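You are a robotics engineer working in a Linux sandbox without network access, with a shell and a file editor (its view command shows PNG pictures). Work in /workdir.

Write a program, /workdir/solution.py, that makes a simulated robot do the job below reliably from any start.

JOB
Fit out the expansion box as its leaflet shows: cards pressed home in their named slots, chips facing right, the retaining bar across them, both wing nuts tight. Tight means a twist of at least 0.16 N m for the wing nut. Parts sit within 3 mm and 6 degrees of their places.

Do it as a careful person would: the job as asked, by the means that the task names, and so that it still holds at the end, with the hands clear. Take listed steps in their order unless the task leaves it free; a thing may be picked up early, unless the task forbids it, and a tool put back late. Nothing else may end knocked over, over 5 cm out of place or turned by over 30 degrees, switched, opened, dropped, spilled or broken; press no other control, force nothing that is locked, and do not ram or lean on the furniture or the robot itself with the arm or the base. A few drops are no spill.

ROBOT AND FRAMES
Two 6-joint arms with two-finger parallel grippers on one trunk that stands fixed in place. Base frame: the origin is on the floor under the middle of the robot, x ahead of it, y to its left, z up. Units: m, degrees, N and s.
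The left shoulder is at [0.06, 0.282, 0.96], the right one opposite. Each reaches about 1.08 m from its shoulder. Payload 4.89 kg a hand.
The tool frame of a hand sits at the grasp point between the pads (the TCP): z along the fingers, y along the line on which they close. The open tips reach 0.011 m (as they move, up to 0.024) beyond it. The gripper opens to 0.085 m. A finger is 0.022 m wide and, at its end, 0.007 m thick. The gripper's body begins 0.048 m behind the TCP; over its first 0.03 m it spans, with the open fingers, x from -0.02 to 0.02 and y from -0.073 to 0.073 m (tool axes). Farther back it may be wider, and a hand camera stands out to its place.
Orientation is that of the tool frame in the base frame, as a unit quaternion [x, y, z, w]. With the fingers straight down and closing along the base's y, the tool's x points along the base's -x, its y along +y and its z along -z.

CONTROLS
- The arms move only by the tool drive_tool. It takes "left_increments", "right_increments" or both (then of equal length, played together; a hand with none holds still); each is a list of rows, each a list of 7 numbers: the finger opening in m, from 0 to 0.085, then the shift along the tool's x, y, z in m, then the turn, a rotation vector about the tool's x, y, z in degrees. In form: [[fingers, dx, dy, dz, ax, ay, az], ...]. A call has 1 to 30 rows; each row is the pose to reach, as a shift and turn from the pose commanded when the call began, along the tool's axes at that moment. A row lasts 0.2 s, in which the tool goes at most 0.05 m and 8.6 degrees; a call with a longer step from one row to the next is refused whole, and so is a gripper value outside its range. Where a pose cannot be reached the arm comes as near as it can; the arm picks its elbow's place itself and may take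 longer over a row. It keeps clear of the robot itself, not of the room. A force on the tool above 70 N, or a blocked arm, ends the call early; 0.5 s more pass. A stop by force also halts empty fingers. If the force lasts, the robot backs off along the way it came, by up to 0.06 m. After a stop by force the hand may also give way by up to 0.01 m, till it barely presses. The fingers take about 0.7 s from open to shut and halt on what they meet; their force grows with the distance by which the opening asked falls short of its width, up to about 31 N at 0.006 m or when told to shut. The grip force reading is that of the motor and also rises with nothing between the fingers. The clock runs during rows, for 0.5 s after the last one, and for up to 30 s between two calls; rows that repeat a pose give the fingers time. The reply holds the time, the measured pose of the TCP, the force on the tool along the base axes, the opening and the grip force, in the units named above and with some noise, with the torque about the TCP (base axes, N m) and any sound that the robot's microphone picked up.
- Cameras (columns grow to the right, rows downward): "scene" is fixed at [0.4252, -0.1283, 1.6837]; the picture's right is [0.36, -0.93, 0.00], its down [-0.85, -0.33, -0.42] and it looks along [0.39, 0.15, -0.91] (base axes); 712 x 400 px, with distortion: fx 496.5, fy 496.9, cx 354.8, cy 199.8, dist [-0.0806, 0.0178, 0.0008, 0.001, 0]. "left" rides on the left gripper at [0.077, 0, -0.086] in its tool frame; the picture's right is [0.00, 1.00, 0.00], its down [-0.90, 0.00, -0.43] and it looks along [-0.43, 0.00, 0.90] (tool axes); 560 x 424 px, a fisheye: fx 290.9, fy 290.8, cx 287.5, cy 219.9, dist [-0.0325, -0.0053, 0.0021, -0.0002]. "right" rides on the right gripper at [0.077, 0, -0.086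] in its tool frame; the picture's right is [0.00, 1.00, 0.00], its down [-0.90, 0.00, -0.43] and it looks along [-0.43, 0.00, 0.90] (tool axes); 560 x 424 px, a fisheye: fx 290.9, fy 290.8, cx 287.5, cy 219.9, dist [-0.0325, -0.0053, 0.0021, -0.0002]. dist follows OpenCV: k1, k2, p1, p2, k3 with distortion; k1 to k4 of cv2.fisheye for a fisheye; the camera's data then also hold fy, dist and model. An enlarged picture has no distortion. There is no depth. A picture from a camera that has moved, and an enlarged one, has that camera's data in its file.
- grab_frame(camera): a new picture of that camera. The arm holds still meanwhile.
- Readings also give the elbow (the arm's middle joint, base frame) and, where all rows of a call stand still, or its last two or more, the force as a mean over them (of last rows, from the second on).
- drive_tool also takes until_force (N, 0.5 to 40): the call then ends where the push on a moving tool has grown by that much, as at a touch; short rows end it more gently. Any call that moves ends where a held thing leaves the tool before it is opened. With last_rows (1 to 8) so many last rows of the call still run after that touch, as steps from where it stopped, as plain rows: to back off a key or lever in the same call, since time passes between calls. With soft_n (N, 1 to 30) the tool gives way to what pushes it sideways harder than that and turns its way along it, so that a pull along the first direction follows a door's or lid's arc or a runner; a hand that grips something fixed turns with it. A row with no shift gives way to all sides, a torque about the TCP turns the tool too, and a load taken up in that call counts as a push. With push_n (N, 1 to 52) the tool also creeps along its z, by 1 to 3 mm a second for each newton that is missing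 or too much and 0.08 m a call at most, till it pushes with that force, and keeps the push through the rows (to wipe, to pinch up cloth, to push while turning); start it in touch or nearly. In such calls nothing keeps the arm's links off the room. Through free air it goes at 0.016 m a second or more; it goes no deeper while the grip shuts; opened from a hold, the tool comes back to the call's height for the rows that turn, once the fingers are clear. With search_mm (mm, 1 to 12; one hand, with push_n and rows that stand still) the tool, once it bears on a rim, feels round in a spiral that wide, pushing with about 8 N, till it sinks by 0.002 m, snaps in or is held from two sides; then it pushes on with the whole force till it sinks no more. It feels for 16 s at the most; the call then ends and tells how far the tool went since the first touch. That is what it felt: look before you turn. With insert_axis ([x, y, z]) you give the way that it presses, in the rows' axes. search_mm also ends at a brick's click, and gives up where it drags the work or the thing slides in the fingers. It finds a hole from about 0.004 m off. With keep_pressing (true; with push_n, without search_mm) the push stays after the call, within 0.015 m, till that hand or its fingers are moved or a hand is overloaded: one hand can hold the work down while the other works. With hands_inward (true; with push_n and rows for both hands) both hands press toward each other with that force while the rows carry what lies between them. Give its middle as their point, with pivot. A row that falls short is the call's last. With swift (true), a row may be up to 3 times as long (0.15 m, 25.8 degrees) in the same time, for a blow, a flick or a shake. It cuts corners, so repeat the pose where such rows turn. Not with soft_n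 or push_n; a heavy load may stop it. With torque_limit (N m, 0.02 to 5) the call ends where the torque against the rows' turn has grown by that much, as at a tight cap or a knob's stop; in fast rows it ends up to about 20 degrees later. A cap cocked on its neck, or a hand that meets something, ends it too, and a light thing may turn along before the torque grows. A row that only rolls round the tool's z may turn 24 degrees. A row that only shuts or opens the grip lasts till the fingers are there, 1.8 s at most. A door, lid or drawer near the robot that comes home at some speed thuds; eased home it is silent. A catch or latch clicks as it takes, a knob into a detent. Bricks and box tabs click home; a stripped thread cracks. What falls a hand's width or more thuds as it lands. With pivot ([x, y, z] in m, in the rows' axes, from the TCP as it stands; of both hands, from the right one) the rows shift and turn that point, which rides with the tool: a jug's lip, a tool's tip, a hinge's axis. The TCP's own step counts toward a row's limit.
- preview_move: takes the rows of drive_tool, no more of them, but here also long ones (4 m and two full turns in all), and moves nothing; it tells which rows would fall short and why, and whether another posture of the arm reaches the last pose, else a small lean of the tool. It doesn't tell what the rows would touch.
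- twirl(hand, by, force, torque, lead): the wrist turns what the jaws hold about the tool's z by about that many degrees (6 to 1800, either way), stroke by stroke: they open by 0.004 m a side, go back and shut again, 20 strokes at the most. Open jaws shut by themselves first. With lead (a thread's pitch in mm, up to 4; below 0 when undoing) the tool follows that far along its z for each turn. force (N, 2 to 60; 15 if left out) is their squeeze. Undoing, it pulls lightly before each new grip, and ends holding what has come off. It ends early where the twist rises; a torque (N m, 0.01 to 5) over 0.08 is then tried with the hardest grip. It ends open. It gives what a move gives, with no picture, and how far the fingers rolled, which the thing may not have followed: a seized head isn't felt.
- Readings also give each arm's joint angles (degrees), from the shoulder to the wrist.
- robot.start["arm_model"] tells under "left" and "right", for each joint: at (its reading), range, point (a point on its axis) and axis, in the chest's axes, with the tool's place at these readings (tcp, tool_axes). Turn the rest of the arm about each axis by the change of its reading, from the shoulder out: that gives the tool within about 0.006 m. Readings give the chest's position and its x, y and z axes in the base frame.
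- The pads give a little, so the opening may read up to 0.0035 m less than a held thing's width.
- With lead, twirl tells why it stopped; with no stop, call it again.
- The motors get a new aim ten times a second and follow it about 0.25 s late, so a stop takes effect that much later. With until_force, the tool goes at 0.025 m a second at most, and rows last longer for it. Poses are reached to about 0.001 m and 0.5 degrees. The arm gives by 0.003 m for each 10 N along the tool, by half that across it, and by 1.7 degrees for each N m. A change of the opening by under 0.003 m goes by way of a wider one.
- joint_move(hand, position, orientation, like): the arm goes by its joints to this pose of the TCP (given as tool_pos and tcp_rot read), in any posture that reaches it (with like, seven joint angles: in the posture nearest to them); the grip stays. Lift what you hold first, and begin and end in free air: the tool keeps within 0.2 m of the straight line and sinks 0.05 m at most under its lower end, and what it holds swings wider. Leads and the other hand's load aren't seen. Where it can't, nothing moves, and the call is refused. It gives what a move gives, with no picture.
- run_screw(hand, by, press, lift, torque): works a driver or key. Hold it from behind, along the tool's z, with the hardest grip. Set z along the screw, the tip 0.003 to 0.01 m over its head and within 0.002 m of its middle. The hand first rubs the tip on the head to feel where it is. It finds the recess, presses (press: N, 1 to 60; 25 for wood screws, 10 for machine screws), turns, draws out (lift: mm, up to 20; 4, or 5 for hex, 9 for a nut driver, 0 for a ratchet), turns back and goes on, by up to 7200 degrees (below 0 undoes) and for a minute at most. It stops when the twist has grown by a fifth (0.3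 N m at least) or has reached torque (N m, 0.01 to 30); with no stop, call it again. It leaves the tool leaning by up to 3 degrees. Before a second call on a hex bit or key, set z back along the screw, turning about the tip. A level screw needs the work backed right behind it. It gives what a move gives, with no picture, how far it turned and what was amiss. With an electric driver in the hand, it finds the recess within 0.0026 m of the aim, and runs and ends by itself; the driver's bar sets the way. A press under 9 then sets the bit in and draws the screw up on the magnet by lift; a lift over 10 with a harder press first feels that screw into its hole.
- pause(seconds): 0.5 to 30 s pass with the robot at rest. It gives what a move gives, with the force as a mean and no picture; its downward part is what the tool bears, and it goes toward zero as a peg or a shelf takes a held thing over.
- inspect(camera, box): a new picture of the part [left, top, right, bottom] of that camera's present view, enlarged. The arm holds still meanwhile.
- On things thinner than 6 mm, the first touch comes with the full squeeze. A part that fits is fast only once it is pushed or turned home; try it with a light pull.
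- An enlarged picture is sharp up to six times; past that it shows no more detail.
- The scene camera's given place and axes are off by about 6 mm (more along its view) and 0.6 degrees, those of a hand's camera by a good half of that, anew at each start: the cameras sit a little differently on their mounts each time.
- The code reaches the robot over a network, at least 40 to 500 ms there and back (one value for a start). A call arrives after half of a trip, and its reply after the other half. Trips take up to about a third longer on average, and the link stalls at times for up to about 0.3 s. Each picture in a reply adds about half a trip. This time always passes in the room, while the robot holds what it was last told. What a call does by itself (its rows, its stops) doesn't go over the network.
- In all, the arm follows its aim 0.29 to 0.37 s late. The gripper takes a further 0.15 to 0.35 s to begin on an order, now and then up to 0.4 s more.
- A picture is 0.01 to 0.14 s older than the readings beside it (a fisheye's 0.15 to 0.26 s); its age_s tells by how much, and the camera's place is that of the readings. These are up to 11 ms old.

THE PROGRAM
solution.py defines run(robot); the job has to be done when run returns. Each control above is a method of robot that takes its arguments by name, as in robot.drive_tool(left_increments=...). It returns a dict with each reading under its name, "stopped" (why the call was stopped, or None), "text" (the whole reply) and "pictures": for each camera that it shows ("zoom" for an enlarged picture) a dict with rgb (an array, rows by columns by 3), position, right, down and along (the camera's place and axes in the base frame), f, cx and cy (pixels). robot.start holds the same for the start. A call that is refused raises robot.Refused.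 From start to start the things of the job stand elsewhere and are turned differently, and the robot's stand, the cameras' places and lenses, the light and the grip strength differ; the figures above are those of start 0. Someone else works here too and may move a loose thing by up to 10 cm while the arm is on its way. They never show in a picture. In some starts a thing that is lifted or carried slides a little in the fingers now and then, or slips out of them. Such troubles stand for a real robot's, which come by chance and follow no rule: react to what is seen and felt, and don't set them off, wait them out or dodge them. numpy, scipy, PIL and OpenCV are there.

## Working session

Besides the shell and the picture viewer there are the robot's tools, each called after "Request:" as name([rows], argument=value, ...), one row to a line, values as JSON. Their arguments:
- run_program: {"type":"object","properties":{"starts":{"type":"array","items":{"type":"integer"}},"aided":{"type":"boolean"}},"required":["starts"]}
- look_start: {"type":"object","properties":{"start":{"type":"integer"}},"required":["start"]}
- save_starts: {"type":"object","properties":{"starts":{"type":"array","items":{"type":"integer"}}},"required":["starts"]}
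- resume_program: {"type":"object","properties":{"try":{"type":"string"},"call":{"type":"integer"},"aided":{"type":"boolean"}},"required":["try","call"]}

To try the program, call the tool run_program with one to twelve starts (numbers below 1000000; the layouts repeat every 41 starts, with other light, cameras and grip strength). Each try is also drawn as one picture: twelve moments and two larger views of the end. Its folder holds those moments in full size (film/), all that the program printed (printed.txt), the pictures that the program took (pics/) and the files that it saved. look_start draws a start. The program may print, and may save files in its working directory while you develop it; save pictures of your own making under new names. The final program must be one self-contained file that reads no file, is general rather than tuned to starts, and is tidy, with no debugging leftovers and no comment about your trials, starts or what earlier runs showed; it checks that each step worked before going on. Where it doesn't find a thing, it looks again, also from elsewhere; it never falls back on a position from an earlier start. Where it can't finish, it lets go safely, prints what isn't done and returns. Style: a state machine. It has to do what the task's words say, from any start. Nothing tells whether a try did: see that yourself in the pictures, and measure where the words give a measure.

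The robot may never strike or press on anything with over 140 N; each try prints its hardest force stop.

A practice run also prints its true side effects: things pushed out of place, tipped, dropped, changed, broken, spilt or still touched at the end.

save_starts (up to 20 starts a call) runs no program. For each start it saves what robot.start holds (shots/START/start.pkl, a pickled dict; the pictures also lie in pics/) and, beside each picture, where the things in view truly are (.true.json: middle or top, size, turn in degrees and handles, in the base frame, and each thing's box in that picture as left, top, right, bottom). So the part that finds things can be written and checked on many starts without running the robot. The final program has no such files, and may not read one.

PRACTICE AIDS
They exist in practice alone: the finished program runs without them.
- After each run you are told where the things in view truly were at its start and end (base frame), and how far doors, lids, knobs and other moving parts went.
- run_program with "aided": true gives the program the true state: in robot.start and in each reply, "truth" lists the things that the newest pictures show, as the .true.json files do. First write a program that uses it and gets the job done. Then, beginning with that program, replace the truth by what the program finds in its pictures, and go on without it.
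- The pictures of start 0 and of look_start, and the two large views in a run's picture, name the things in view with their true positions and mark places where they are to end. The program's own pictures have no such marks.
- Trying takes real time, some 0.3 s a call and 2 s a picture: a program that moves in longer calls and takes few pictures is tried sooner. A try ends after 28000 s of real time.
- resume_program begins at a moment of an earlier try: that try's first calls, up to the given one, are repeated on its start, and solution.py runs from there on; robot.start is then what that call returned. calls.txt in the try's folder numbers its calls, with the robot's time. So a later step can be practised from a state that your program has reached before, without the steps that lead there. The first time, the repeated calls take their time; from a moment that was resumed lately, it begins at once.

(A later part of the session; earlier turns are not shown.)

```bash
cd /workdir; cat dev/src/e_vision.py dev/src/f_find.py
```

```text
# ------------------------------------------------------------------------------------- pictures

def fisheye_radius(lens, angle):
    return angle * (1 + sum(k * angle ** (2 * i + 2) for i, k in enumerate(lens["dist"])))


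def project(lens, points):
    """Pixel places of points given in a camera's frame."""
    if lens.get("model") == "fisheye":
        radius = np.maximum(np.hypot(points[..., :1], points[..., 1:2]), 1e-9)
        flat = points[..., :2] * fisheye_radius(lens, np.arctan2(radius, points[..., 2:])) / radius
    else:
        flat = points[..., :2] / np.maximum(points[..., 2:], 1e-6)
    return flat * np.float32([lens["f"], lens.get("fy", lens["f"])]) + np.float32([lens["cx"], lens["cy"]]) - 0.5


def likeness(tints, colour, palest=0.7):
    """From 0 to 1: how well tints match a colour, which may be somewhat paler or deeper."""
    colour = np.float32(colour)
    depth = np.clip((tints * colour).sum(-1) / (colour * colour).sum(-1), palest, 1.4)
    return np.exp(-((tints - depth[..., None] * colour) ** 2).sum(-1) / 0.05 ** 2)


class View:
    """A picture from a hand's camera, with the pose of that hand."""

    def __init__(self, arm, picture):
        self.arm, self.lens = arm, picture
        self.image = cv2.GaussianBlur(picture["rgb"].astype(np.float32) * arm.balance, (0, 0), 0.7)
        self.size = np.array(self.image.shape[1::-1])
        axes = np.array([picture["right"], picture["down"], picture["along"]]).T
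        self.tool = pose(arm.tool[:3, 3])
        self.tool[:3, :3] = Rotation.from_matrix(axes @ CAMERA_MOUNT[:3, :3].T).as_matrix()
        self.hand = (self.tool, hand_solids(arm.width))

    @property
    def camera(self):
        return self.tool @ self.arm.mount

    @property
    def eye(self):
        return self.camera[:3, 3]

    @cached_property
    def tints(self):
        return (self.image + 3) / (self.image + 3).sum(2, keepdims=True) - np.float32(1 / 3)

    @cached_property
    def faintest(self):
        """The least rise in level from pixel to pixel that stands out of the grain."""
        return max(1.2, 2.2 * np.median(norm(np.diff(self.image, axis=0), axis=2)))

    @cached_property
    def edge_gaps(self):
        """For each of eight directions, how far every pixel is from an edge that runs that way."""
        smooth = cv2.GaussianBlur(self.image, (0, 0), 0.8)
        dx, dy = (cv2.Sobel(smooth, cv2.CV_32F, *order) for order in ((1, 0), (0, 1)))
        edges = cv2.Canny(dx.astype(np.int16), dy.astype(np.int16), 5 * self.faintest, 9 * self.faintest,
                          L2gradient=True) > 0
        runs = np.arctan2((2 * dx * dy).sum(2), (dx * dx - dy * dy).sum(2)) * 4 / np.pi + 4
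        return np.stack([cv2.distanceTransform(np.uint8(~(edges & ((runs - k + 0.9) % 8 < 1.8))), cv2.DIST_L2, 3)
                         for k in range(8)])

    def pixels(self, points):
        return project(self.lens, put(inv(self.camera), points))

    def rays(self, pixels):
        """Directions in which pixels look."""
        lens = self.lens
        flat = (pixels + 0.5 - (lens["cx"], lens["cy"])) / (lens["f"], lens.get("fy", lens["f"]))
        radius = np.maximum(norm(flat, axis=1, keepdims=True), 1e-9)
        angle = np.arctan(radius)
        if lens.get("model") == "fisheye":
            angles = np.linspace(0, 1.5, 200)
            angle = np.interp(radius, fisheye_radius(lens, angles), angles)
        return np.c_[flat / radius * np.sin(angle), np.cos(angle)] @ self.camera[:3, :3].T

    def at_height(self, pixels, height):
        rays = self.rays(pixels)
        return self.eye + rays * (height - self.eye[2]) / np.minimum(rays[:, 2:], -1e-3)

    def colours(self, pixels):
        """The picture at an array of pixel places with two leading axes."""
        return cv2.remap(self.image, pixels.astype(np.float32), None, cv2.INTER_LINEAR,
                         borderMode=cv2.BORDER_REPLICATE)

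    def index(self, pixels):
        """Rows and columns of the nearest pixels."""
        return tuple(np.clip(pixels[..., k] + 0.5, 0, self.size[k] - 1).astype(np.int32) for k in (1, 0))

    def inside(self, pixels):
        return ((pixels > 3) & (pixels < self.size - 4)).all(-1)

    def shows(self, points, blockers=()):
        seen = self.inside(self.pixels(points))
        for frame, solids in [self.hand, *blockers]:
            local = inv(frame)
            seen &= ~hidden(put(local, self.eye), put(local, points), solids)
        return seen

    def match(self, points, colours, blockers):
        """For those of the points that are in sight, how well they show their colours."""
        return likeness(self.tints[self.index(self.pixels(points))], colours, 0.5)[self.shows(points, blockers)]


# --------------------------------------------------------------------------------- fitting models

def misfit(view, edges, spots, places, tolerance):
    """For each of many poses, from 0 to 1: how far the picture is from showing the edges and colours."""
    local = (inv(view.camera) @ places).astype(np.float32)
    turns, shifts = local[:, :3, :3].transpose(0, 2, 1), local[:, None, :3, 3]
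    costs = []
    if len(edges):
        edges = edges.astype(np.float32)
        points = edges[:, 0] @ turns + shifts
        pixels = project(view.lens, points)
        run = project(view.lens, points + 0.001 * edges[:, 1] @ turns) - pixels
        ways = np.round(np.arctan2(run[..., 1], run[..., 0]) * 8 / np.pi).astype(np.int32) % 8
        eyes = -(turns @ local[:, :3, 3:])[..., 0]
        facing = np.maximum(*(eyes @ edges[:, k].T - (edges[:, 0] * edges[:, k]).sum(1) for k in (2, 3))) > 0
        limit = np.maximum(tolerance * view.lens["f"] / norm(shifts, axis=2), 2)
        gaps = np.minimum(view.edge_gaps[(ways, *view.index(pixels))] / limit, 1)
        costs.append((np.where(view.inside(pixels), gaps, 0.7) * facing).sum(1) / np.maximum(facing.sum(1), 1))
    if len(spots):
        pixels = project(view.lens, spots[:, 0].astype(np.float32) @ turns + shifts)
        match = likeness(view.tints[view.index(pixels)], spots[:, 1], 0.5)
        costs.append(1 - (match * view.inside(pixels)).mean(1))
    return np.mean(costs, axis=0) if costs else np.ones(len(places))


def scatter(places, spread, count, generator):
    """So many poses near the given ones. A spread is three shifts and three turns, in the pose's frame."""
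    offsets = generator.uniform(-1, 1, (count, 6)) * spread
    steps = np.tile(np.eye(4), (count, 1, 1))
    steps[:, :3, :3] = Rotation.from_rotvec(offsets[:, 3:], degrees=True).as_matrix()
    steps[:, :3, 3] = offsets[:, :3]
    return places[np.arange(count) % len(places)] @ steps


def narrow_down(sights, spots, places, spread, tolerance, rounds=3):
    """Keeps the poses that fit best and tries new ones ever closer to them. A sight is a view and
    the edges to look for in it. Returns the poses, best first, and their misfits."""
    generator = np.random.default_rng(0)
    for step in range(rounds + 1):
        costs = np.mean([misfit(view, edges[::len(edges) // 110 + 1], spots, places, tolerance)
                         for view, edges in sights], axis=0)
        best = np.argsort(costs)[:30]
        if step == rounds:
            return places[best], costs[best]
        places = np.concatenate([places[best], scatter(places[best], spread, 1200, generator)])
        spread, tolerance = np.multiply(spread, 0.5), max(0.6 * tolerance, 0.001)


def visible(view, model, place, blockers):
    """The model's edge samples that a view should show."""
    edges = model.edges
    sight = put(inv(place), view.eye) - edges[:, 0]
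    sight /= norm(sight, axis=1, keepdims=True)
    facing = (edges[:, 2:] * sight[:, None]).sum(2).max(1) > 0.02
    across = np.abs((edges[:, 1] * sight).sum(1)) < 0.997
    return edges[facing & across & view.shows(put(place, edges[:, 0]), [(place, model.solids), *blockers])]


def find_edges(view, edges, place, reach):
    """Looks across each edge sample for the edge in the picture. Returns a function that gives, for
    any pose, how far the samples that found one are from it, in metres."""
    points = put(place, edges[:, 0])
    pixels = view.pixels(points)
    run = view.pixels(put(place, edges[:, 0] + 1e-4 * edges[:, 1])) - pixels
    run /= norm(run, axis=1, keepdims=True)
    across = run[:, ::-1] * (1, -1)
    scale = np.median(norm(points - view.eye, axis=1)) / view.lens["f"]
    reach = max(reach / scale, 1.5)
    steps = np.arange(-int(2 * reach) - 4, int(2 * reach) + 5) / 2
    lines = pixels[:, None] + steps[:, None] * across[:, None]
    profiles = np.mean([view.colours(lines + k * run[:, None]) for k in (-2, -1, 0, 1, 2)], axis=0)
    rise = norm(profiles[:, 4:] - profiles[:, :-4], axis=2) / 2
    before, here, after, steps = rise[:, :-2], rise[:, 1:-1], rise[:, 2:], steps[3:-3]
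    peaks = (here >= before) & (here > after) & (here > view.faintest)
    choice = (peaks * np.sqrt(here) * np.exp(-(steps / reach) ** 2)).argmax(1)
    rows = np.flatnonzero(peaks.any(1))
    before, here, after = (a[rows, choice[rows]] for a in (before, here, after))
    offsets = steps[choice[rows]] + 0.25 * (before - after) / (before - 2 * here + after)
    found = (pixels[rows] * across[rows]).sum(1) + offsets
    return lambda at: ((view.pixels(put(at, edges[rows, 0])) * across[rows]).sum(1) - found) * scale


def adjust(errors, start, spread, width):
    """Least squares for offsets that are expected within a spread; errors over the width count little."""
    spread = np.asarray(spread, float)
    shares = np.divide(start, spread, out=np.zeros(len(spread)), where=spread > 0)
    for _ in range(4):
        now = errors(shares * spread)
        slopes = np.array([errors((shares + 1e-3 * unit) * spread) - now for unit in np.eye(len(spread))]) / 1e-3
        weighted = slopes / (1 + (now / width) ** 2) * 8 / max(len(now), 1) / 0.0002 ** 2
        shares -= np.linalg.solve(weighted @ slopes.T + np.eye(len(spread)), weighted @ now + shares)
    return shares * spread


def locate(views, model, guess, spread, blockers=()):
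    """The pose near a guess in which a model fits the views, and how far they bear it out, from 0 to 1."""
    def sights(place):
        found = [(view, visible(view, model, place, blockers)) for view in views]
        return [(view, edges) for view, edges in found if len(edges) > 10]

    def moved(offsets):
        return guess @ pose(offsets[:3], offsets[3:])

    if not sights(guess):
        return guess, 0.0
    places = scatter(guess[None], spread, 2500, np.random.default_rng(0))
    tolerance = max(max(spread[:3]) / 3, 0.0015)
    best = narrow_down(sights(guess), model.spots, places, np.multiply(spread, 0.25), tolerance)[0][0]
    offsets = np.r_[(inv(guess) @ best)[:3, 3], turn_of(inv(guess) @ best)]
    for reach in (0.0014, 0.0009, 0.0007):
        seen = sights(moved(offsets))
        if not seen:
            return guess, 0.0
        gauges = [find_edges(view, edges, moved(offsets), reach) for view, edges in seen]
        offsets = adjust(lambda o: np.concatenate([gauge(moved(o)) for gauge in gauges]), offsets, spread, reach / 3)
    place = moved(offsets)
    borne_out = sum((np.abs(gauge(place)) < 0.0005).sum() for gauge in gauges) / sum(len(edges) for _, edges in seen)
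    match = np.concatenate([view.match(put(place, model.spots[:, 0]), model.spots[:, 1], blockers) for view in views])
    return place, borne_out * (min(match.mean() / 0.4, 1) if len(match) else 1)


def calibrate_camera(views, guess, blockers):
    """Finds how a hand's camera really sits, from views of the box. Returns the box's pose."""
    arm = views[0].arm
    fits = [(view, *locate([view], BOX, guess, (0.012, 0.012, 0.012, 1, 1, 3), blockers)) for view in views]
    fits = [(view, place) for view, place, share in fits if share > BOX.trust]
    if len(fits) < 4:
        raise Trouble(f"the {arm.name} camera does not see the box well enough")

    def errors(offsets):
        arm.mount = CAMERA_MOUNT @ pose(offsets[6:9], offsets[9:])
        return np.concatenate([gauge(guess @ level(offsets[:3], offsets[5])) for gauge in gauges])

    offsets, spread = np.zeros(12), (0.05, 0.05, 0.05, 0, 0, 10, 0.02, 0.02, 0.02, 3, 3, 3)
    for width in (0.01, 0.0004, 0.0002):
        gauges = [find_edges(view, visible(view, BOX, place, blockers), place, 0.0008) for view, place in fits]
        offsets = adjust(errors, offsets, spread, width)
        left, box = np.median(np.abs(errors(offsets))), guess @ level(offsets[:3], offsets[5])
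        fits = [(view, box) for view, _ in fits]
    if left > 0.0004:
        raise Trouble(f"the views of the {arm.name} camera do not agree")
    return box


# --------------------------------------------------------------------------------- finding things

def places_at(points, yaws, rest=np.eye(4)):
    """A pose, turned by each of the yaws and set at each of the points."""
    places = np.tile([level((0, 0, 0), yaw) @ rest for yaw in yaws], (len(points), 1, 1, 1))
    places[:, :, :3, 3] += np.reshape(points, (-1, 1, 3))
    return places.reshape(-1, 4, 4)


def seeds(view, colour, height, spacing, blockers=()):
    """Points at a height, spaced on a grid, where the view shows a colour."""
    rows, columns = np.nonzero(likeness(view.tints, colour, 0.6) > 0.55)
    points = view.at_height(np.c_[columns, rows], height)
    points = points[norm(points - view.eye, axis=1) < 0.9]
    points = points[np.unique(np.round(points[:, :2] / spacing) @ (1, 10000), return_index=True)[1]]
    return points[view.shows(points, blockers)] if len(points) else points


def hunt(view, model, places, spread, count=3):
    """Of many poses, the few that fit best and lie apart, each refined. Returns (misfit, pose), best first."""
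    tolerance = 1.5 * spread[0]
    if len(model.spots):
        places = places[np.argsort(misfit(view, (), model.spots, places, tolerance))[:6000]]
    costs = misfit(view, model.edges[::len(model.edges) // 110 + 1], model.spots, places, tolerance)
    found = []
    while len(found) < count and len(places):
        near = norm(places[:, :3, 3] - places[costs.argmin(), :3, 3], axis=1) < 0.02
        best, fits = narrow_down([(view, model.edges)], model.spots, places[near], spread, tolerance)
        found.append((fits[0], best[0]))
        places, costs = places[~near], costs[~near]
    return sorted(found, key=lambda option: option[0])


def hunt_box(view):
    points = seeds(view, GREEN, TABLE_HEIGHT + MAIN_BOARD, 0.006)
    places = places_at(points, range(0, 360, 5), pose((0.018, 0, -MAIN_BOARD)))
    return hunt(view, BOX, places, (0.004, 0.004, 0.004, 0, 0, 3))


def hunt_card(view, card, table, blockers):
    points = seeds(view, card.spots[0, 1], table + CARD_IN_HOLDER, 0.004, blockers)
    return hunt(view, card, places_at(points, range(0, 180, 6), pose((0.0045, 0, 0))), (0.003, 0.003, 0.001, 0, 0, 3))


def hunt_bar(view, bar, table, blockers):
    flanks = patch(WOOD, np.linspace(-0.12, 0.12, 9), (-0.02, 0.02), -BAR_THICKNESS)
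    points = seeds(view, STEEL, table + BAR_ON_REST, 0.007, blockers)
    return hunt(view, replace(bar, spots=np.concatenate([bar.spots, flanks])), places_at(points, range(0, 180, 3)),
                (0.004, 0.004, 0.001, 0, 0, 1.5), 2)


def hunt_specks(view, table, blockers):
    """Small steel things on the wood. Returns (misfit, pose) like the other hunts, but with no turn."""
    steel = np.uint8(likeness(view.tints, STEEL, 0.6) > 0.45)
    count, labels, _, middles = cv2.connectedComponentsWithStats(cv2.dilate(steel, np.ones((5, 5))))
    areas = np.bincount(labels[steel > 0], minlength=count)
    found = []
    for point, area in zip(view.at_height(middles[1:], table + HUB_HEIGHT), areas[1:]):
        area = area * (norm(point - view.eye) / view.lens["f"]) ** 2
        if 1e-5 < area < 5e-4 and norm(point - view.eye) < 0.8 and view.shows(point[None], blockers)[0]:
            wood = view.match(point + [0.026 * direction(yaw) for yaw in range(0, 360, 15)], WOOD, ())
            found.append((1 - wood.sum() / 24 * min(area / 6e-5, 1), pose(point - UP * HUB_HEIGHT)))
    return sorted(found, key=lambda option: option[0])[:4]


def hunt_nut(view, nut, point):
    grid = [point + (x, y, 0) for x, y in itertools.product(np.linspace(-0.018, 0.018, 19), repeat=2)]
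    return hunt(view, nut, places_at(grid, range(0, 180, 10)), (0.0012, 0.0012, 0, 0, 0, 5), 1)


def triangulate(views):
    """Points in space for the corners that the first view shares with the others."""
    greys = [cv2.cvtColor(view.lens["rgb"], cv2.COLOR_RGB2GRAY) for view in views]
    tracks = [cv2.goodFeaturesToTrack(greys[0], 2000, 0.005, 4)[:, 0]]
    rough = views[0].eye + 0.45 * views[0].rays(tracks[0])
    for view, grey in zip(views[1:], greys[1:]):
        tracks.append(cv2.calcOpticalFlowPyrLK(greys[0], grey, tracks[0], np.float32(view.pixels(rough)),
                                               winSize=(13, 13), maxLevel=2, flags=cv2.OPTFLOW_USE_INITIAL_FLOW)[0])
    rays = [view.rays(track) for view, track in zip(views, tracks)]
    across = [np.eye(3) - ray[:, :, None] * ray[:, None] for ray in rays]
    points = (inv(sum(across) + 1e-9 * np.eye(3)) @ sum(a @ view.eye for a, view in zip(across, views))[..., None])[..., 0]
    misses = np.max([norm(view.pixels(points) - track, axis=1) for view, track in zip(views, tracks)], axis=0)
    return points[(misses < 0.7) & views[0].shows(points)]


def find_leaflet(views, box):
    """The leaflet's pose (origin under its middle, z up, y away from the robot), its half width, and
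    its top edge (how far back, how high); None if the views show no board that stands up."""
    points = triangulate(views) - box[:3, 3]
    points = points[(norm(points[:, :2], axis=1) < 0.48) & (points[:, 2] > 0.04) & (points[:, 2] < 0.5)]
    if len(points) < 40:
        return None
    trios = points[np.random.default_rng(0).integers(len(points), size=(3, 1000))]
    normals = np.cross(trios[1] - trios[0], trios[2] - trios[0])
    normals /= norm(normals, axis=1, keepdims=True) + 1e-12
    near = (np.abs(((points[:, None] - trios[0]) * normals).sum(2)) < 0.008) & (np.abs(normals[:, 2]) < 0.7) \
        & (norm(normals, axis=1) > 0.5)
    board = points[near[:, near.sum(0).argmax()]]
    if len(board) < 40 or np.ptp(board[:, 2]) < 0.1:
        return None
    normal = np.linalg.svd(board - board.mean(0), full_matrices=False)[2][2]
    frame = level((0, 0, 0), heading(normal * np.sign(normal @ direction(heading(box[:3, 3])))) - 90)
    x, y, z = put(inv(frame), board).T
    slope, foot = np.polyfit(z, y, 1)
    left, right = np.sort(x)[[1, -2]]
    top = np.sort(z)[-2] + 0.012
    return pose(box[:3, 3]) @ frame @ pose(((left + right) / 2, foot, 0)), (right - left) / 2 + 0.015, slope * top, top


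def white_balance(views, box):
    """Gains that turn the cream of the box's ledge white."""
    ledge = put(box, patch(STEEL, (-0.108, -0.1, 0.1, 0.108), (-0.074, -0.068), RIM)[:, 0])
    cream = np.median(np.vstack([view.colours(view.pixels(ledge)[None])[0][view.shows(ledge)] for view in views]), 0)
    return np.float32(cream.mean() / cream)


def chip_side(views, card, place, blockers):
    """Above 0 where the chips of a card face its +x, below 0 where they face away; near 0 if unclear."""
    bare = []
    for side in (1, -1):
        face = put(place, [(side * 0.001, y, z) for y in np.linspace(-0.046, 0.046, 40)
                           for z in np.linspace(-0.06, -0.02, 20)])
        match = [view.match(face, card.spots[0, 1], [(place, card.solids), *blockers]) for view in views
                 if side * put(inv(place), view.eye)[0] > 0.015]
        match = np.concatenate([[], *match])
        if len(match) < 100:
            return 0.0
        bare.append(match.mean())
    return (bare[1] - bare[0]) / max(*bare, 0.1)
```

```bash
cd /workdir; cat dev/src/g_moves.py dev/src/h_looks.py dev/src/i_plans.py
```

```text
# -------------------------------------------------------------------------------- getting about

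LEAST_SLACK = 0.008


class Workplace:
    """What stands where, and how the arms get about in it."""

    def __init__(self, robot):
        self.arms = [Arm(robot, name) for name in SIDES]
        self.arm = self.arms[0]         # the one at work; the other is parked
        self.parts = parts_in_order()
        self.box = None
        self.leaflet = None
        self.backdrop = []              # pose and solids of the leaflet and of all that is behind it
        self.fence = np.zeros((0, 3))   # points on their fronts
        self.stands = []                # pose and solids of the card holder and the bar's rest

    @property
    def table(self):
        return TABLE_HEIGHT if self.box is None else self.box[2, 3]

    def other(self, arm):
        return self.arms[arm is self.arms[0]]

    def standing(self, but=None):
        """Pose and solids of the box, the stands and the parts that lie somewhere."""
        things = [] if self.box is None else [(self.box, BOX_SOLIDS), *self.stands]
        for part in self.parts:
            place = self.box @ part.seat if part.seated else part.pose
            if place is not None and part is not but and all(arm.load is not part for arm in self.arms):
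                things.append((place, part.shape.solids))
        return things

    def obstacles(self, but=None):
        return np.concatenate([put(place, shell(solids)) for place, solids in self.standing(but)])

    def raised(self, tool, opening, cargo=()):
        """The pose, lifted until hand and cargo (points in the tool's frame) pass over everything low."""
        body = np.vstack([corners(hand_solids(opening)), *cargo])
        top = max([put(place, corners(solids))[:, 2].max() for place, solids in self.standing()],
                  default=self.table + 0.3)
        return shifted(tool, UP * max(0, top + (0.022 if len(cargo) else 0.012) - put(tool, body)[:, 2].min()))

    def drawn_in(self, arm, tool, slack=0.03, room=0.035, cargo=()):
        """The pose, drawn toward the shoulder until the arm reaches it and is clear of the fence."""
        inward = direction(heading(arm.shoulder - tool[:3, 3]))
        for _ in range(70):
            free = clearance(arm.side, tool, arm.opening, self.fence)
            if len(cargo):
                free = min(free, distance(put(inv(tool), self.fence), [(cargo.min(0), cargo.max(0))]))
            if arm.posture(tool).slack >= slack and free >= room or norm((tool[:3, 3] - arm.shoulder)[:2]) < 0.36:
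                break
            tool = shifted(tool, 0.008 * inward)
        return tool

    def travel(self, arm, goal, opening=None):
        """Up, across and down to a pose; the wrist turns the way that keeps it within its range."""
        cargo = arm.cargo()
        wide = max(arm.width, opening or 0)
        start, end = self.raised(arm.aim, wide, cargo), self.raised(goal, wide, cargo)
        before, after = arm.posture(start), arm.posture(end)
        yaw = (after.swing - after.roll) - (before.swing - before.roll)
        unwound = turned(end, end[:3, 3], -yaw * UP)
        way = []
        for share in np.linspace(0, 1, int(max(norm(end[:3, 3] - start[:3, 3]) / 0.035, abs(yaw) / 7.5)) + 2):
            tool = between(start, unwound, share)
            tool = self.raised(turned(tool, tool[:3, 3], share * yaw * UP), wide, cargo)
            way.append(self.drawn_in(arm, tool, cargo=cargo))
        start, end = (self.drawn_in(arm, tool, LEAST_SLACK / 2, 0) for tool in (start, end))
        if opening is not None:
            if norm(start - arm.aim) > 0.005:
                arm.move(start, rest=0)
            arm.opening = opening
        arm.move(start, *way, end, goal)

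    def park(self, arm):
        """Out of the other arm's way, with the camera on the box."""
        middle = np.array([1.0, 0, 0]) if self.box is None else self.box[:3, 3]
        points = [arm.shoulder + 0.44 * direction(swing * arm.side) + 0.16 * UP for swing in range(0, 121, 15)]
        point = next(point for point in points if norm((point - middle)[:2]) > 0.42
                     and arm.side * (heading(point) - heading(middle)) > 25)
        place = tool_pose(point, heading(middle - point), 25)
        if norm(place - arm.aim) > 0.03:
            self.travel(arm, place, None if arm.load else WIDE_OPEN)

    def use(self, arm):
        if arm is not self.arm:
            self.park(self.arm)
            self.arm = arm
        return arm

    def nearest_arm(self, point):
        return min(self.arms, key=lambda arm: norm(point - arm.shoulder) - 0.12 * (arm is self.arm))

    def look_at(self, arm, point, away, turn=0.0, lean=0.0, aside=0.0):
        """Aims a hand's camera at a point from so far away, as nearly as reach and room allow."""
        yaw = heading(point - arm.shoulder) + turn
        back = np.radians(lean + 18)
        eye = point + away * (np.cos(back) * UP - np.sin(back) * direction(yaw)) + aside * direction(yaw + 90)
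        tool = tool_pose(eye, yaw, lean) @ pose(-CAMERA_MOUNT[:3, 3])
        self.travel(arm, self.drawn_in(arm, self.raised(tool, WIDE_OPEN, arm.cargo())),
                    None if arm.load else WIDE_OPEN)


# -------------------------------------------------------------------------------------- looking

CALIBRATION_VIEWS = ((0.26, 0, 0), (0.25, 70, 0), (0.27, 45, 25), (0.27, -45, 25), (0.25, -70, 0), (0.2, 0, -12))
BOX_RIM = corners([block(0.115, (-0.08, 0.063), RIM * np.ones(2))])


class Lookout(Workplace):
    """Finds and measures things with the hands' cameras."""

    def blockers(self, arm, but=None):
        """Whatever may hide something from an arm's camera."""
        other = self.other(arm)
        loads = [(a.tool @ a.held, a.load.shape.solids) for a in self.arms if a.load and a.load is not but]
        return [*self.standing(but), *self.backdrop, *loads, (other.tool, hand_solids(other.width))]

    def box_near(self, point):
        """The box's pose, if a look at a point shows it."""
        arm = self.use(self.nearest_arm(point))
        self.look_at(arm, point, 0.5, lean=10)
        return next((place for cost, place in hunt_box(arm.whole_view()) if cost < 0.48), None)

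    def measure_leaflet(self, arm, away):
        """Sets up the fence, from three pictures side by side."""
        point = self.box[:3, 3] + 0.12 * UP + 0.1 * direction(heading(self.box[:3, 3]))
        views = []
        for aside in (-0.06, 0, 0.06):
            self.look_at(arm, point, away, lean=30, aside=aside)
            views.append(arm.whole_view())
        found = find_leaflet([views[1], views[0], views[2]], self.box)
        if found is None:
            raise Trouble("the leaflet is not to be seen")
        self.leaflet, half, back, top = found
        wall = back + 0.035
        self.backdrop = [(self.leaflet, [block(half, (back * share, wall), (0, top * (share + 0.25)))
                                         for share in (0, 0.25, 0.5, 0.75)] + [block(2, (wall, 2), 1)])]
        front = [(x, back * s, top * s) for x in np.linspace(-half, half, 15) for s in np.linspace(0, 1, 11)]
        rear = [(x, wall, z) for x in np.linspace(-0.8, 0.8, 51) for z in np.linspace(0.02, 0.6, 17)]
        self.fence = put(self.leaflet, front + rear)

    def calibrate(self, arm):
        """Takes an arm into use; the first time, measures its camera's seat and colours on the box."""
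        self.use(arm)
        if not arm.calibrated:
            views = []
            for away, turn, lean in CALIBRATION_VIEWS:
                self.look_at(arm, put(self.box, UP * RIM), away, turn, lean)
                views.append(arm.view(put(self.box, BOX_RIM)))
            self.box = calibrate_camera(views, self.box, self.blockers(arm)[1:])
            arm.balance, arm.calibrated = arm.balance * white_balance(views, self.box), True
        return arm

    def measure_box(self, arm):
        """Measures the box anew. Returns whether it still stands where it stood."""
        before = self.box
        for away in (None, 0.25, 0.4):
            if away:
                self.look_at(arm, put(self.box, UP * RIM), away)
            guesses = [place for _, place in hunt_box(arm.whole_view())[:1]] if away else [self.box]
            for guess in guesses:
                guess = level((*guess[:2, 3], self.table), heading(guess[:3, 0]))
                place, share = locate([arm.view(put(guess, BOX_RIM))], BOX, guess, (0.006, 0.006, 0.0003, 0, 0, 2),
                                      self.blockers(arm)[1:])
                if share > BOX.trust:
                    self.box = place
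                    return not away and norm((place - before)[:3, 3]) < 0.005
        raise Trouble("the box is not to be seen")

    def measure(self, arm, part, guess, spread):
        """The part's pose, if the camera shows it near a guess."""
        view = arm.view(put(guess, corners(part.shape.solids)), max(0.01, *spread[:3]))
        place, share = locate([view], part.model, guess, spread, self.blockers(arm, part))
        return place if share > part.model.trust else None

    def measure_held(self, arm):
        """Measures how the part sits in the fingers. A card shows its tilt only to the other hand's camera."""
        part, watcher = arm.load, self.other(arm)
        arm.come_to_rest()
        guess, spread = arm.tool @ arm.held, np.array(part.shape.play)
        if part.shape is CARD:
            seen = self.measure(watcher, part, guess, np.maximum(spread, (0.008, 0.008, 0, 0, 0, 0)))
            if seen is not None:
                guess, spread[3] = guess @ pose(turn=(turn_of(inv(guess) @ seen)[0], 0, 0)), 0.2
        for wider in (1, 2.5):
            seen = self.measure(arm, part, guess, wider * spread)
            if seen is not None:
                arm.held = inv(arm.tool) @ seen
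                return
        raise Trouble(f"the {part.name} is not to be seen in the {arm.name} hand")

    def search_points(self, part):
        """Where to look for a part: where it or its like were last seen, then along the table."""
        last = [p.pose if p is part else p.origin for p in (part, *self.parts[::-1]) if p.shape is part.shape]
        points = [place[:3, 3] for place in last if place is not None][:1]
        along = self.leaflet[:3, 0] * (1 if part.shape is CARD else -1)
        points += [self.box[:3, 3] + step * along for step in (0.27, -0.27, 0, 0.42, -0.42)]
        return [np.r_[point[:2], self.table + 0.02] for point in points]

    def search(self, part):
        """Looks for a part from one place after another; any likely sight of it gets a closer look."""
        for point in self.search_points(part):
            arm = self.calibrate(self.nearest_arm(point))
            self.look_at(arm, point, 0.35)
            view = arm.view([point], 0.2)
            screens = [(self.box, [block(0.115, (-0.08, 0.063), (0, STUD_TOP + 0.02))]), *self.backdrop]
            if part.shape is NUT:
                options, examine = hunt_specks(view, self.table, screens), self.examine_nut
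            elif part.shape is BAR:
                options, examine = hunt_bar(view, part.model, self.table, screens), self.examine_bar
            else:
                options, examine = hunt_card(view, part.model, self.table, screens)[:2], self.examine_card
            for cost, guess in options:
                place = examine(arm, part, guess) if cost < 0.55 else None
                if place is not None:
                    return place
        raise Trouble(f"the {part.name} is not to be found")

    def examine_card(self, arm, card, guess):
        """Looks at both faces of a card. Returns its pose, chips toward +x, or None."""
        views, blockers = [], self.blockers(arm, card)
        for aside in (0.06, -0.06, 0.1, -0.1):
            self.look_at(arm, put(guess, (aside, 0, 0)), 0.2)
            views.append(arm.view(put(guess, corners(CARD_SOLIDS)), 0.02))
            if len(views) == 1:
                options = [place for _, place in hunt_card(views[0], card.model, self.table, self.backdrop)]
                guess = next((place for place in options if norm((place - guess)[:3, 3]) < 0.04), guess)
                guess = guess @ level((0, 0, 0), 0 if put(inv(guess), views[0].eye)[0] > 0 else 180)
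                continue
            guess, share = locate(views, card.model, guess, (0.005, 0.006, 0.002, 3, 3, 4), blockers)
            if share < card.model.trust:
                return None
            side = chip_side(views, card.model, guess, blockers)
            if abs(side) > 0.25:
                return guess @ level((0, 0, 0), 0 if side > 0 else 180)

    def examine_bar(self, arm, bar, guess):
        self.look_at(arm, guess[:3, 3], 0.25)
        return self.measure(arm, bar, guess, (0.012, 0.006, 0.002, 1, 2, 3))

    def examine_nut(self, arm, nut, guess):
        self.look_at(arm, guess[:3, 3], 0.22)
        view = arm.view([guess[:3, 3]], 0.035)
        for _, place in hunt_nut(view, nut.model, guess[:3, 3]):
            place, share = locate([view], nut.model, place, (0.002, 0.002, 0.0005, 0, 0, 6))
            if share > nut.model.trust:
                return place


# ------------------------------------------------------------------------------ choosing grasps

class Planner(Lookout):
    """Weighs the ways to take a part up and to set it in."""

    def ease(self, arm, tools, opening, low):
        """Up to about 1: how well an arm stands at all these poses, clear of low points; None if it cannot."""
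        postures = [arm.posture(tool) for tool in tools]
        slack, roll = min(p.slack for p in postures), max(abs(p.roll) for p in postures)
        if slack < LEAST_SLACK or roll > ROLL_RANGE or any(p.cramped for p in postures):
            return None
        room = min(clearance(arm.side, tool, opening, self.fence) for tool in tools)
        gap = min(clearance(arm.side, tool, opening, low) for tool in tools)
        if room < 0.012 or gap < 0.0005:
            return None
        return min(slack / 0.04, 1) * 0.6 + min(room / 0.05, 1) * 0.4 + min(gap / 0.004, 1) * 0.2 - roll / 1000

    def best_seat(self, arm, part, held, width, low):
        """(ease, pose) of the best way to set in a part as it is held, or None."""
        shape, options = part.shape, []
        cargo = put(held, corners(shape.solids))
        for yaw in shape.turns:
            seat = self.box @ part.seat @ level((0, 0, 0), yaw)
            tools = [seat @ level(UP * shape.release, turn) @ inv(held) for turn in shape.sweep]
            rolls = [arm.posture(tool).roll for tool in tools]
            ease = self.ease(arm, [*tools, self.raised(tools[0], width, cargo)], width + 0.006, low)
            if ease is not None and np.ptp(rolls) < 180:
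                options.append((ease, seat))
        return max(options, key=lambda option: option[0], default=None)

    def choose_grasp(self, part):
        """The arm and grasp that serve best at both ends; else the best for taking the part up."""
        low, best = self.obstacles(but=part), (-np.inf, None, None)
        for grasp in sorted(part.shape.grasps, key=lambda g: g.cost):
            tool = part.pose @ grasp.tool
            for arm in self.arms:
                cost = grasp.cost + 0.15 * (arm is not self.arm) + 0.5 * sum(
                    norm(turn_of(inv(grasp.tool) @ failed.tool)) < 20 for failed in part.failed)
                if 1.2 - cost <= best[0]:
                    continue
                ease = self.ease(arm, [tool, shifted(tool, UP * part.shape.lift)], grasp.opening, low)
                if ease is None or ease - cost <= best[0]:
                    continue
                seat = self.best_seat(arm, part, inv(grasp.tool), grasp.width, low)
                score = (min(ease, seat[0]) if seat else ease - 3) - cost
                if score > best[0]:
                    best = (score, arm, grasp)
        if best[1] is None:
            raise Trouble(f"no hand can grasp the {part.name}")
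        return best[1:]

    def spinners(self, arm, point):
        """(ease, arm, pose) of ways to set the tool on a stud, leaning only if reach asks for it."""
        low, options = np.zeros((0, 3)), []
        for lean in (0, 3, 6, 9):
            tool = tool_pose(point + UP * 0.015 * np.radians(lean), heading(point - arm.shoulder), lean,
                             tip_depth(STRADDLE))
            for turn in (0, 45, -45):
                middle = tool @ level((0, 0, 0), turn - arm.posture(tool).roll)
                tools = [shifted(middle, UP * 0.02) @ level((0, 0, 0), roll)
                         for roll in np.linspace(-STROKE, STROKE, 7)]
                ease = self.ease(arm, tools, AROUND, low)
                if ease is not None:
                    options.append((ease - lean / 30 + 0.15 * (arm is self.arm), arm, middle))
        return options
```

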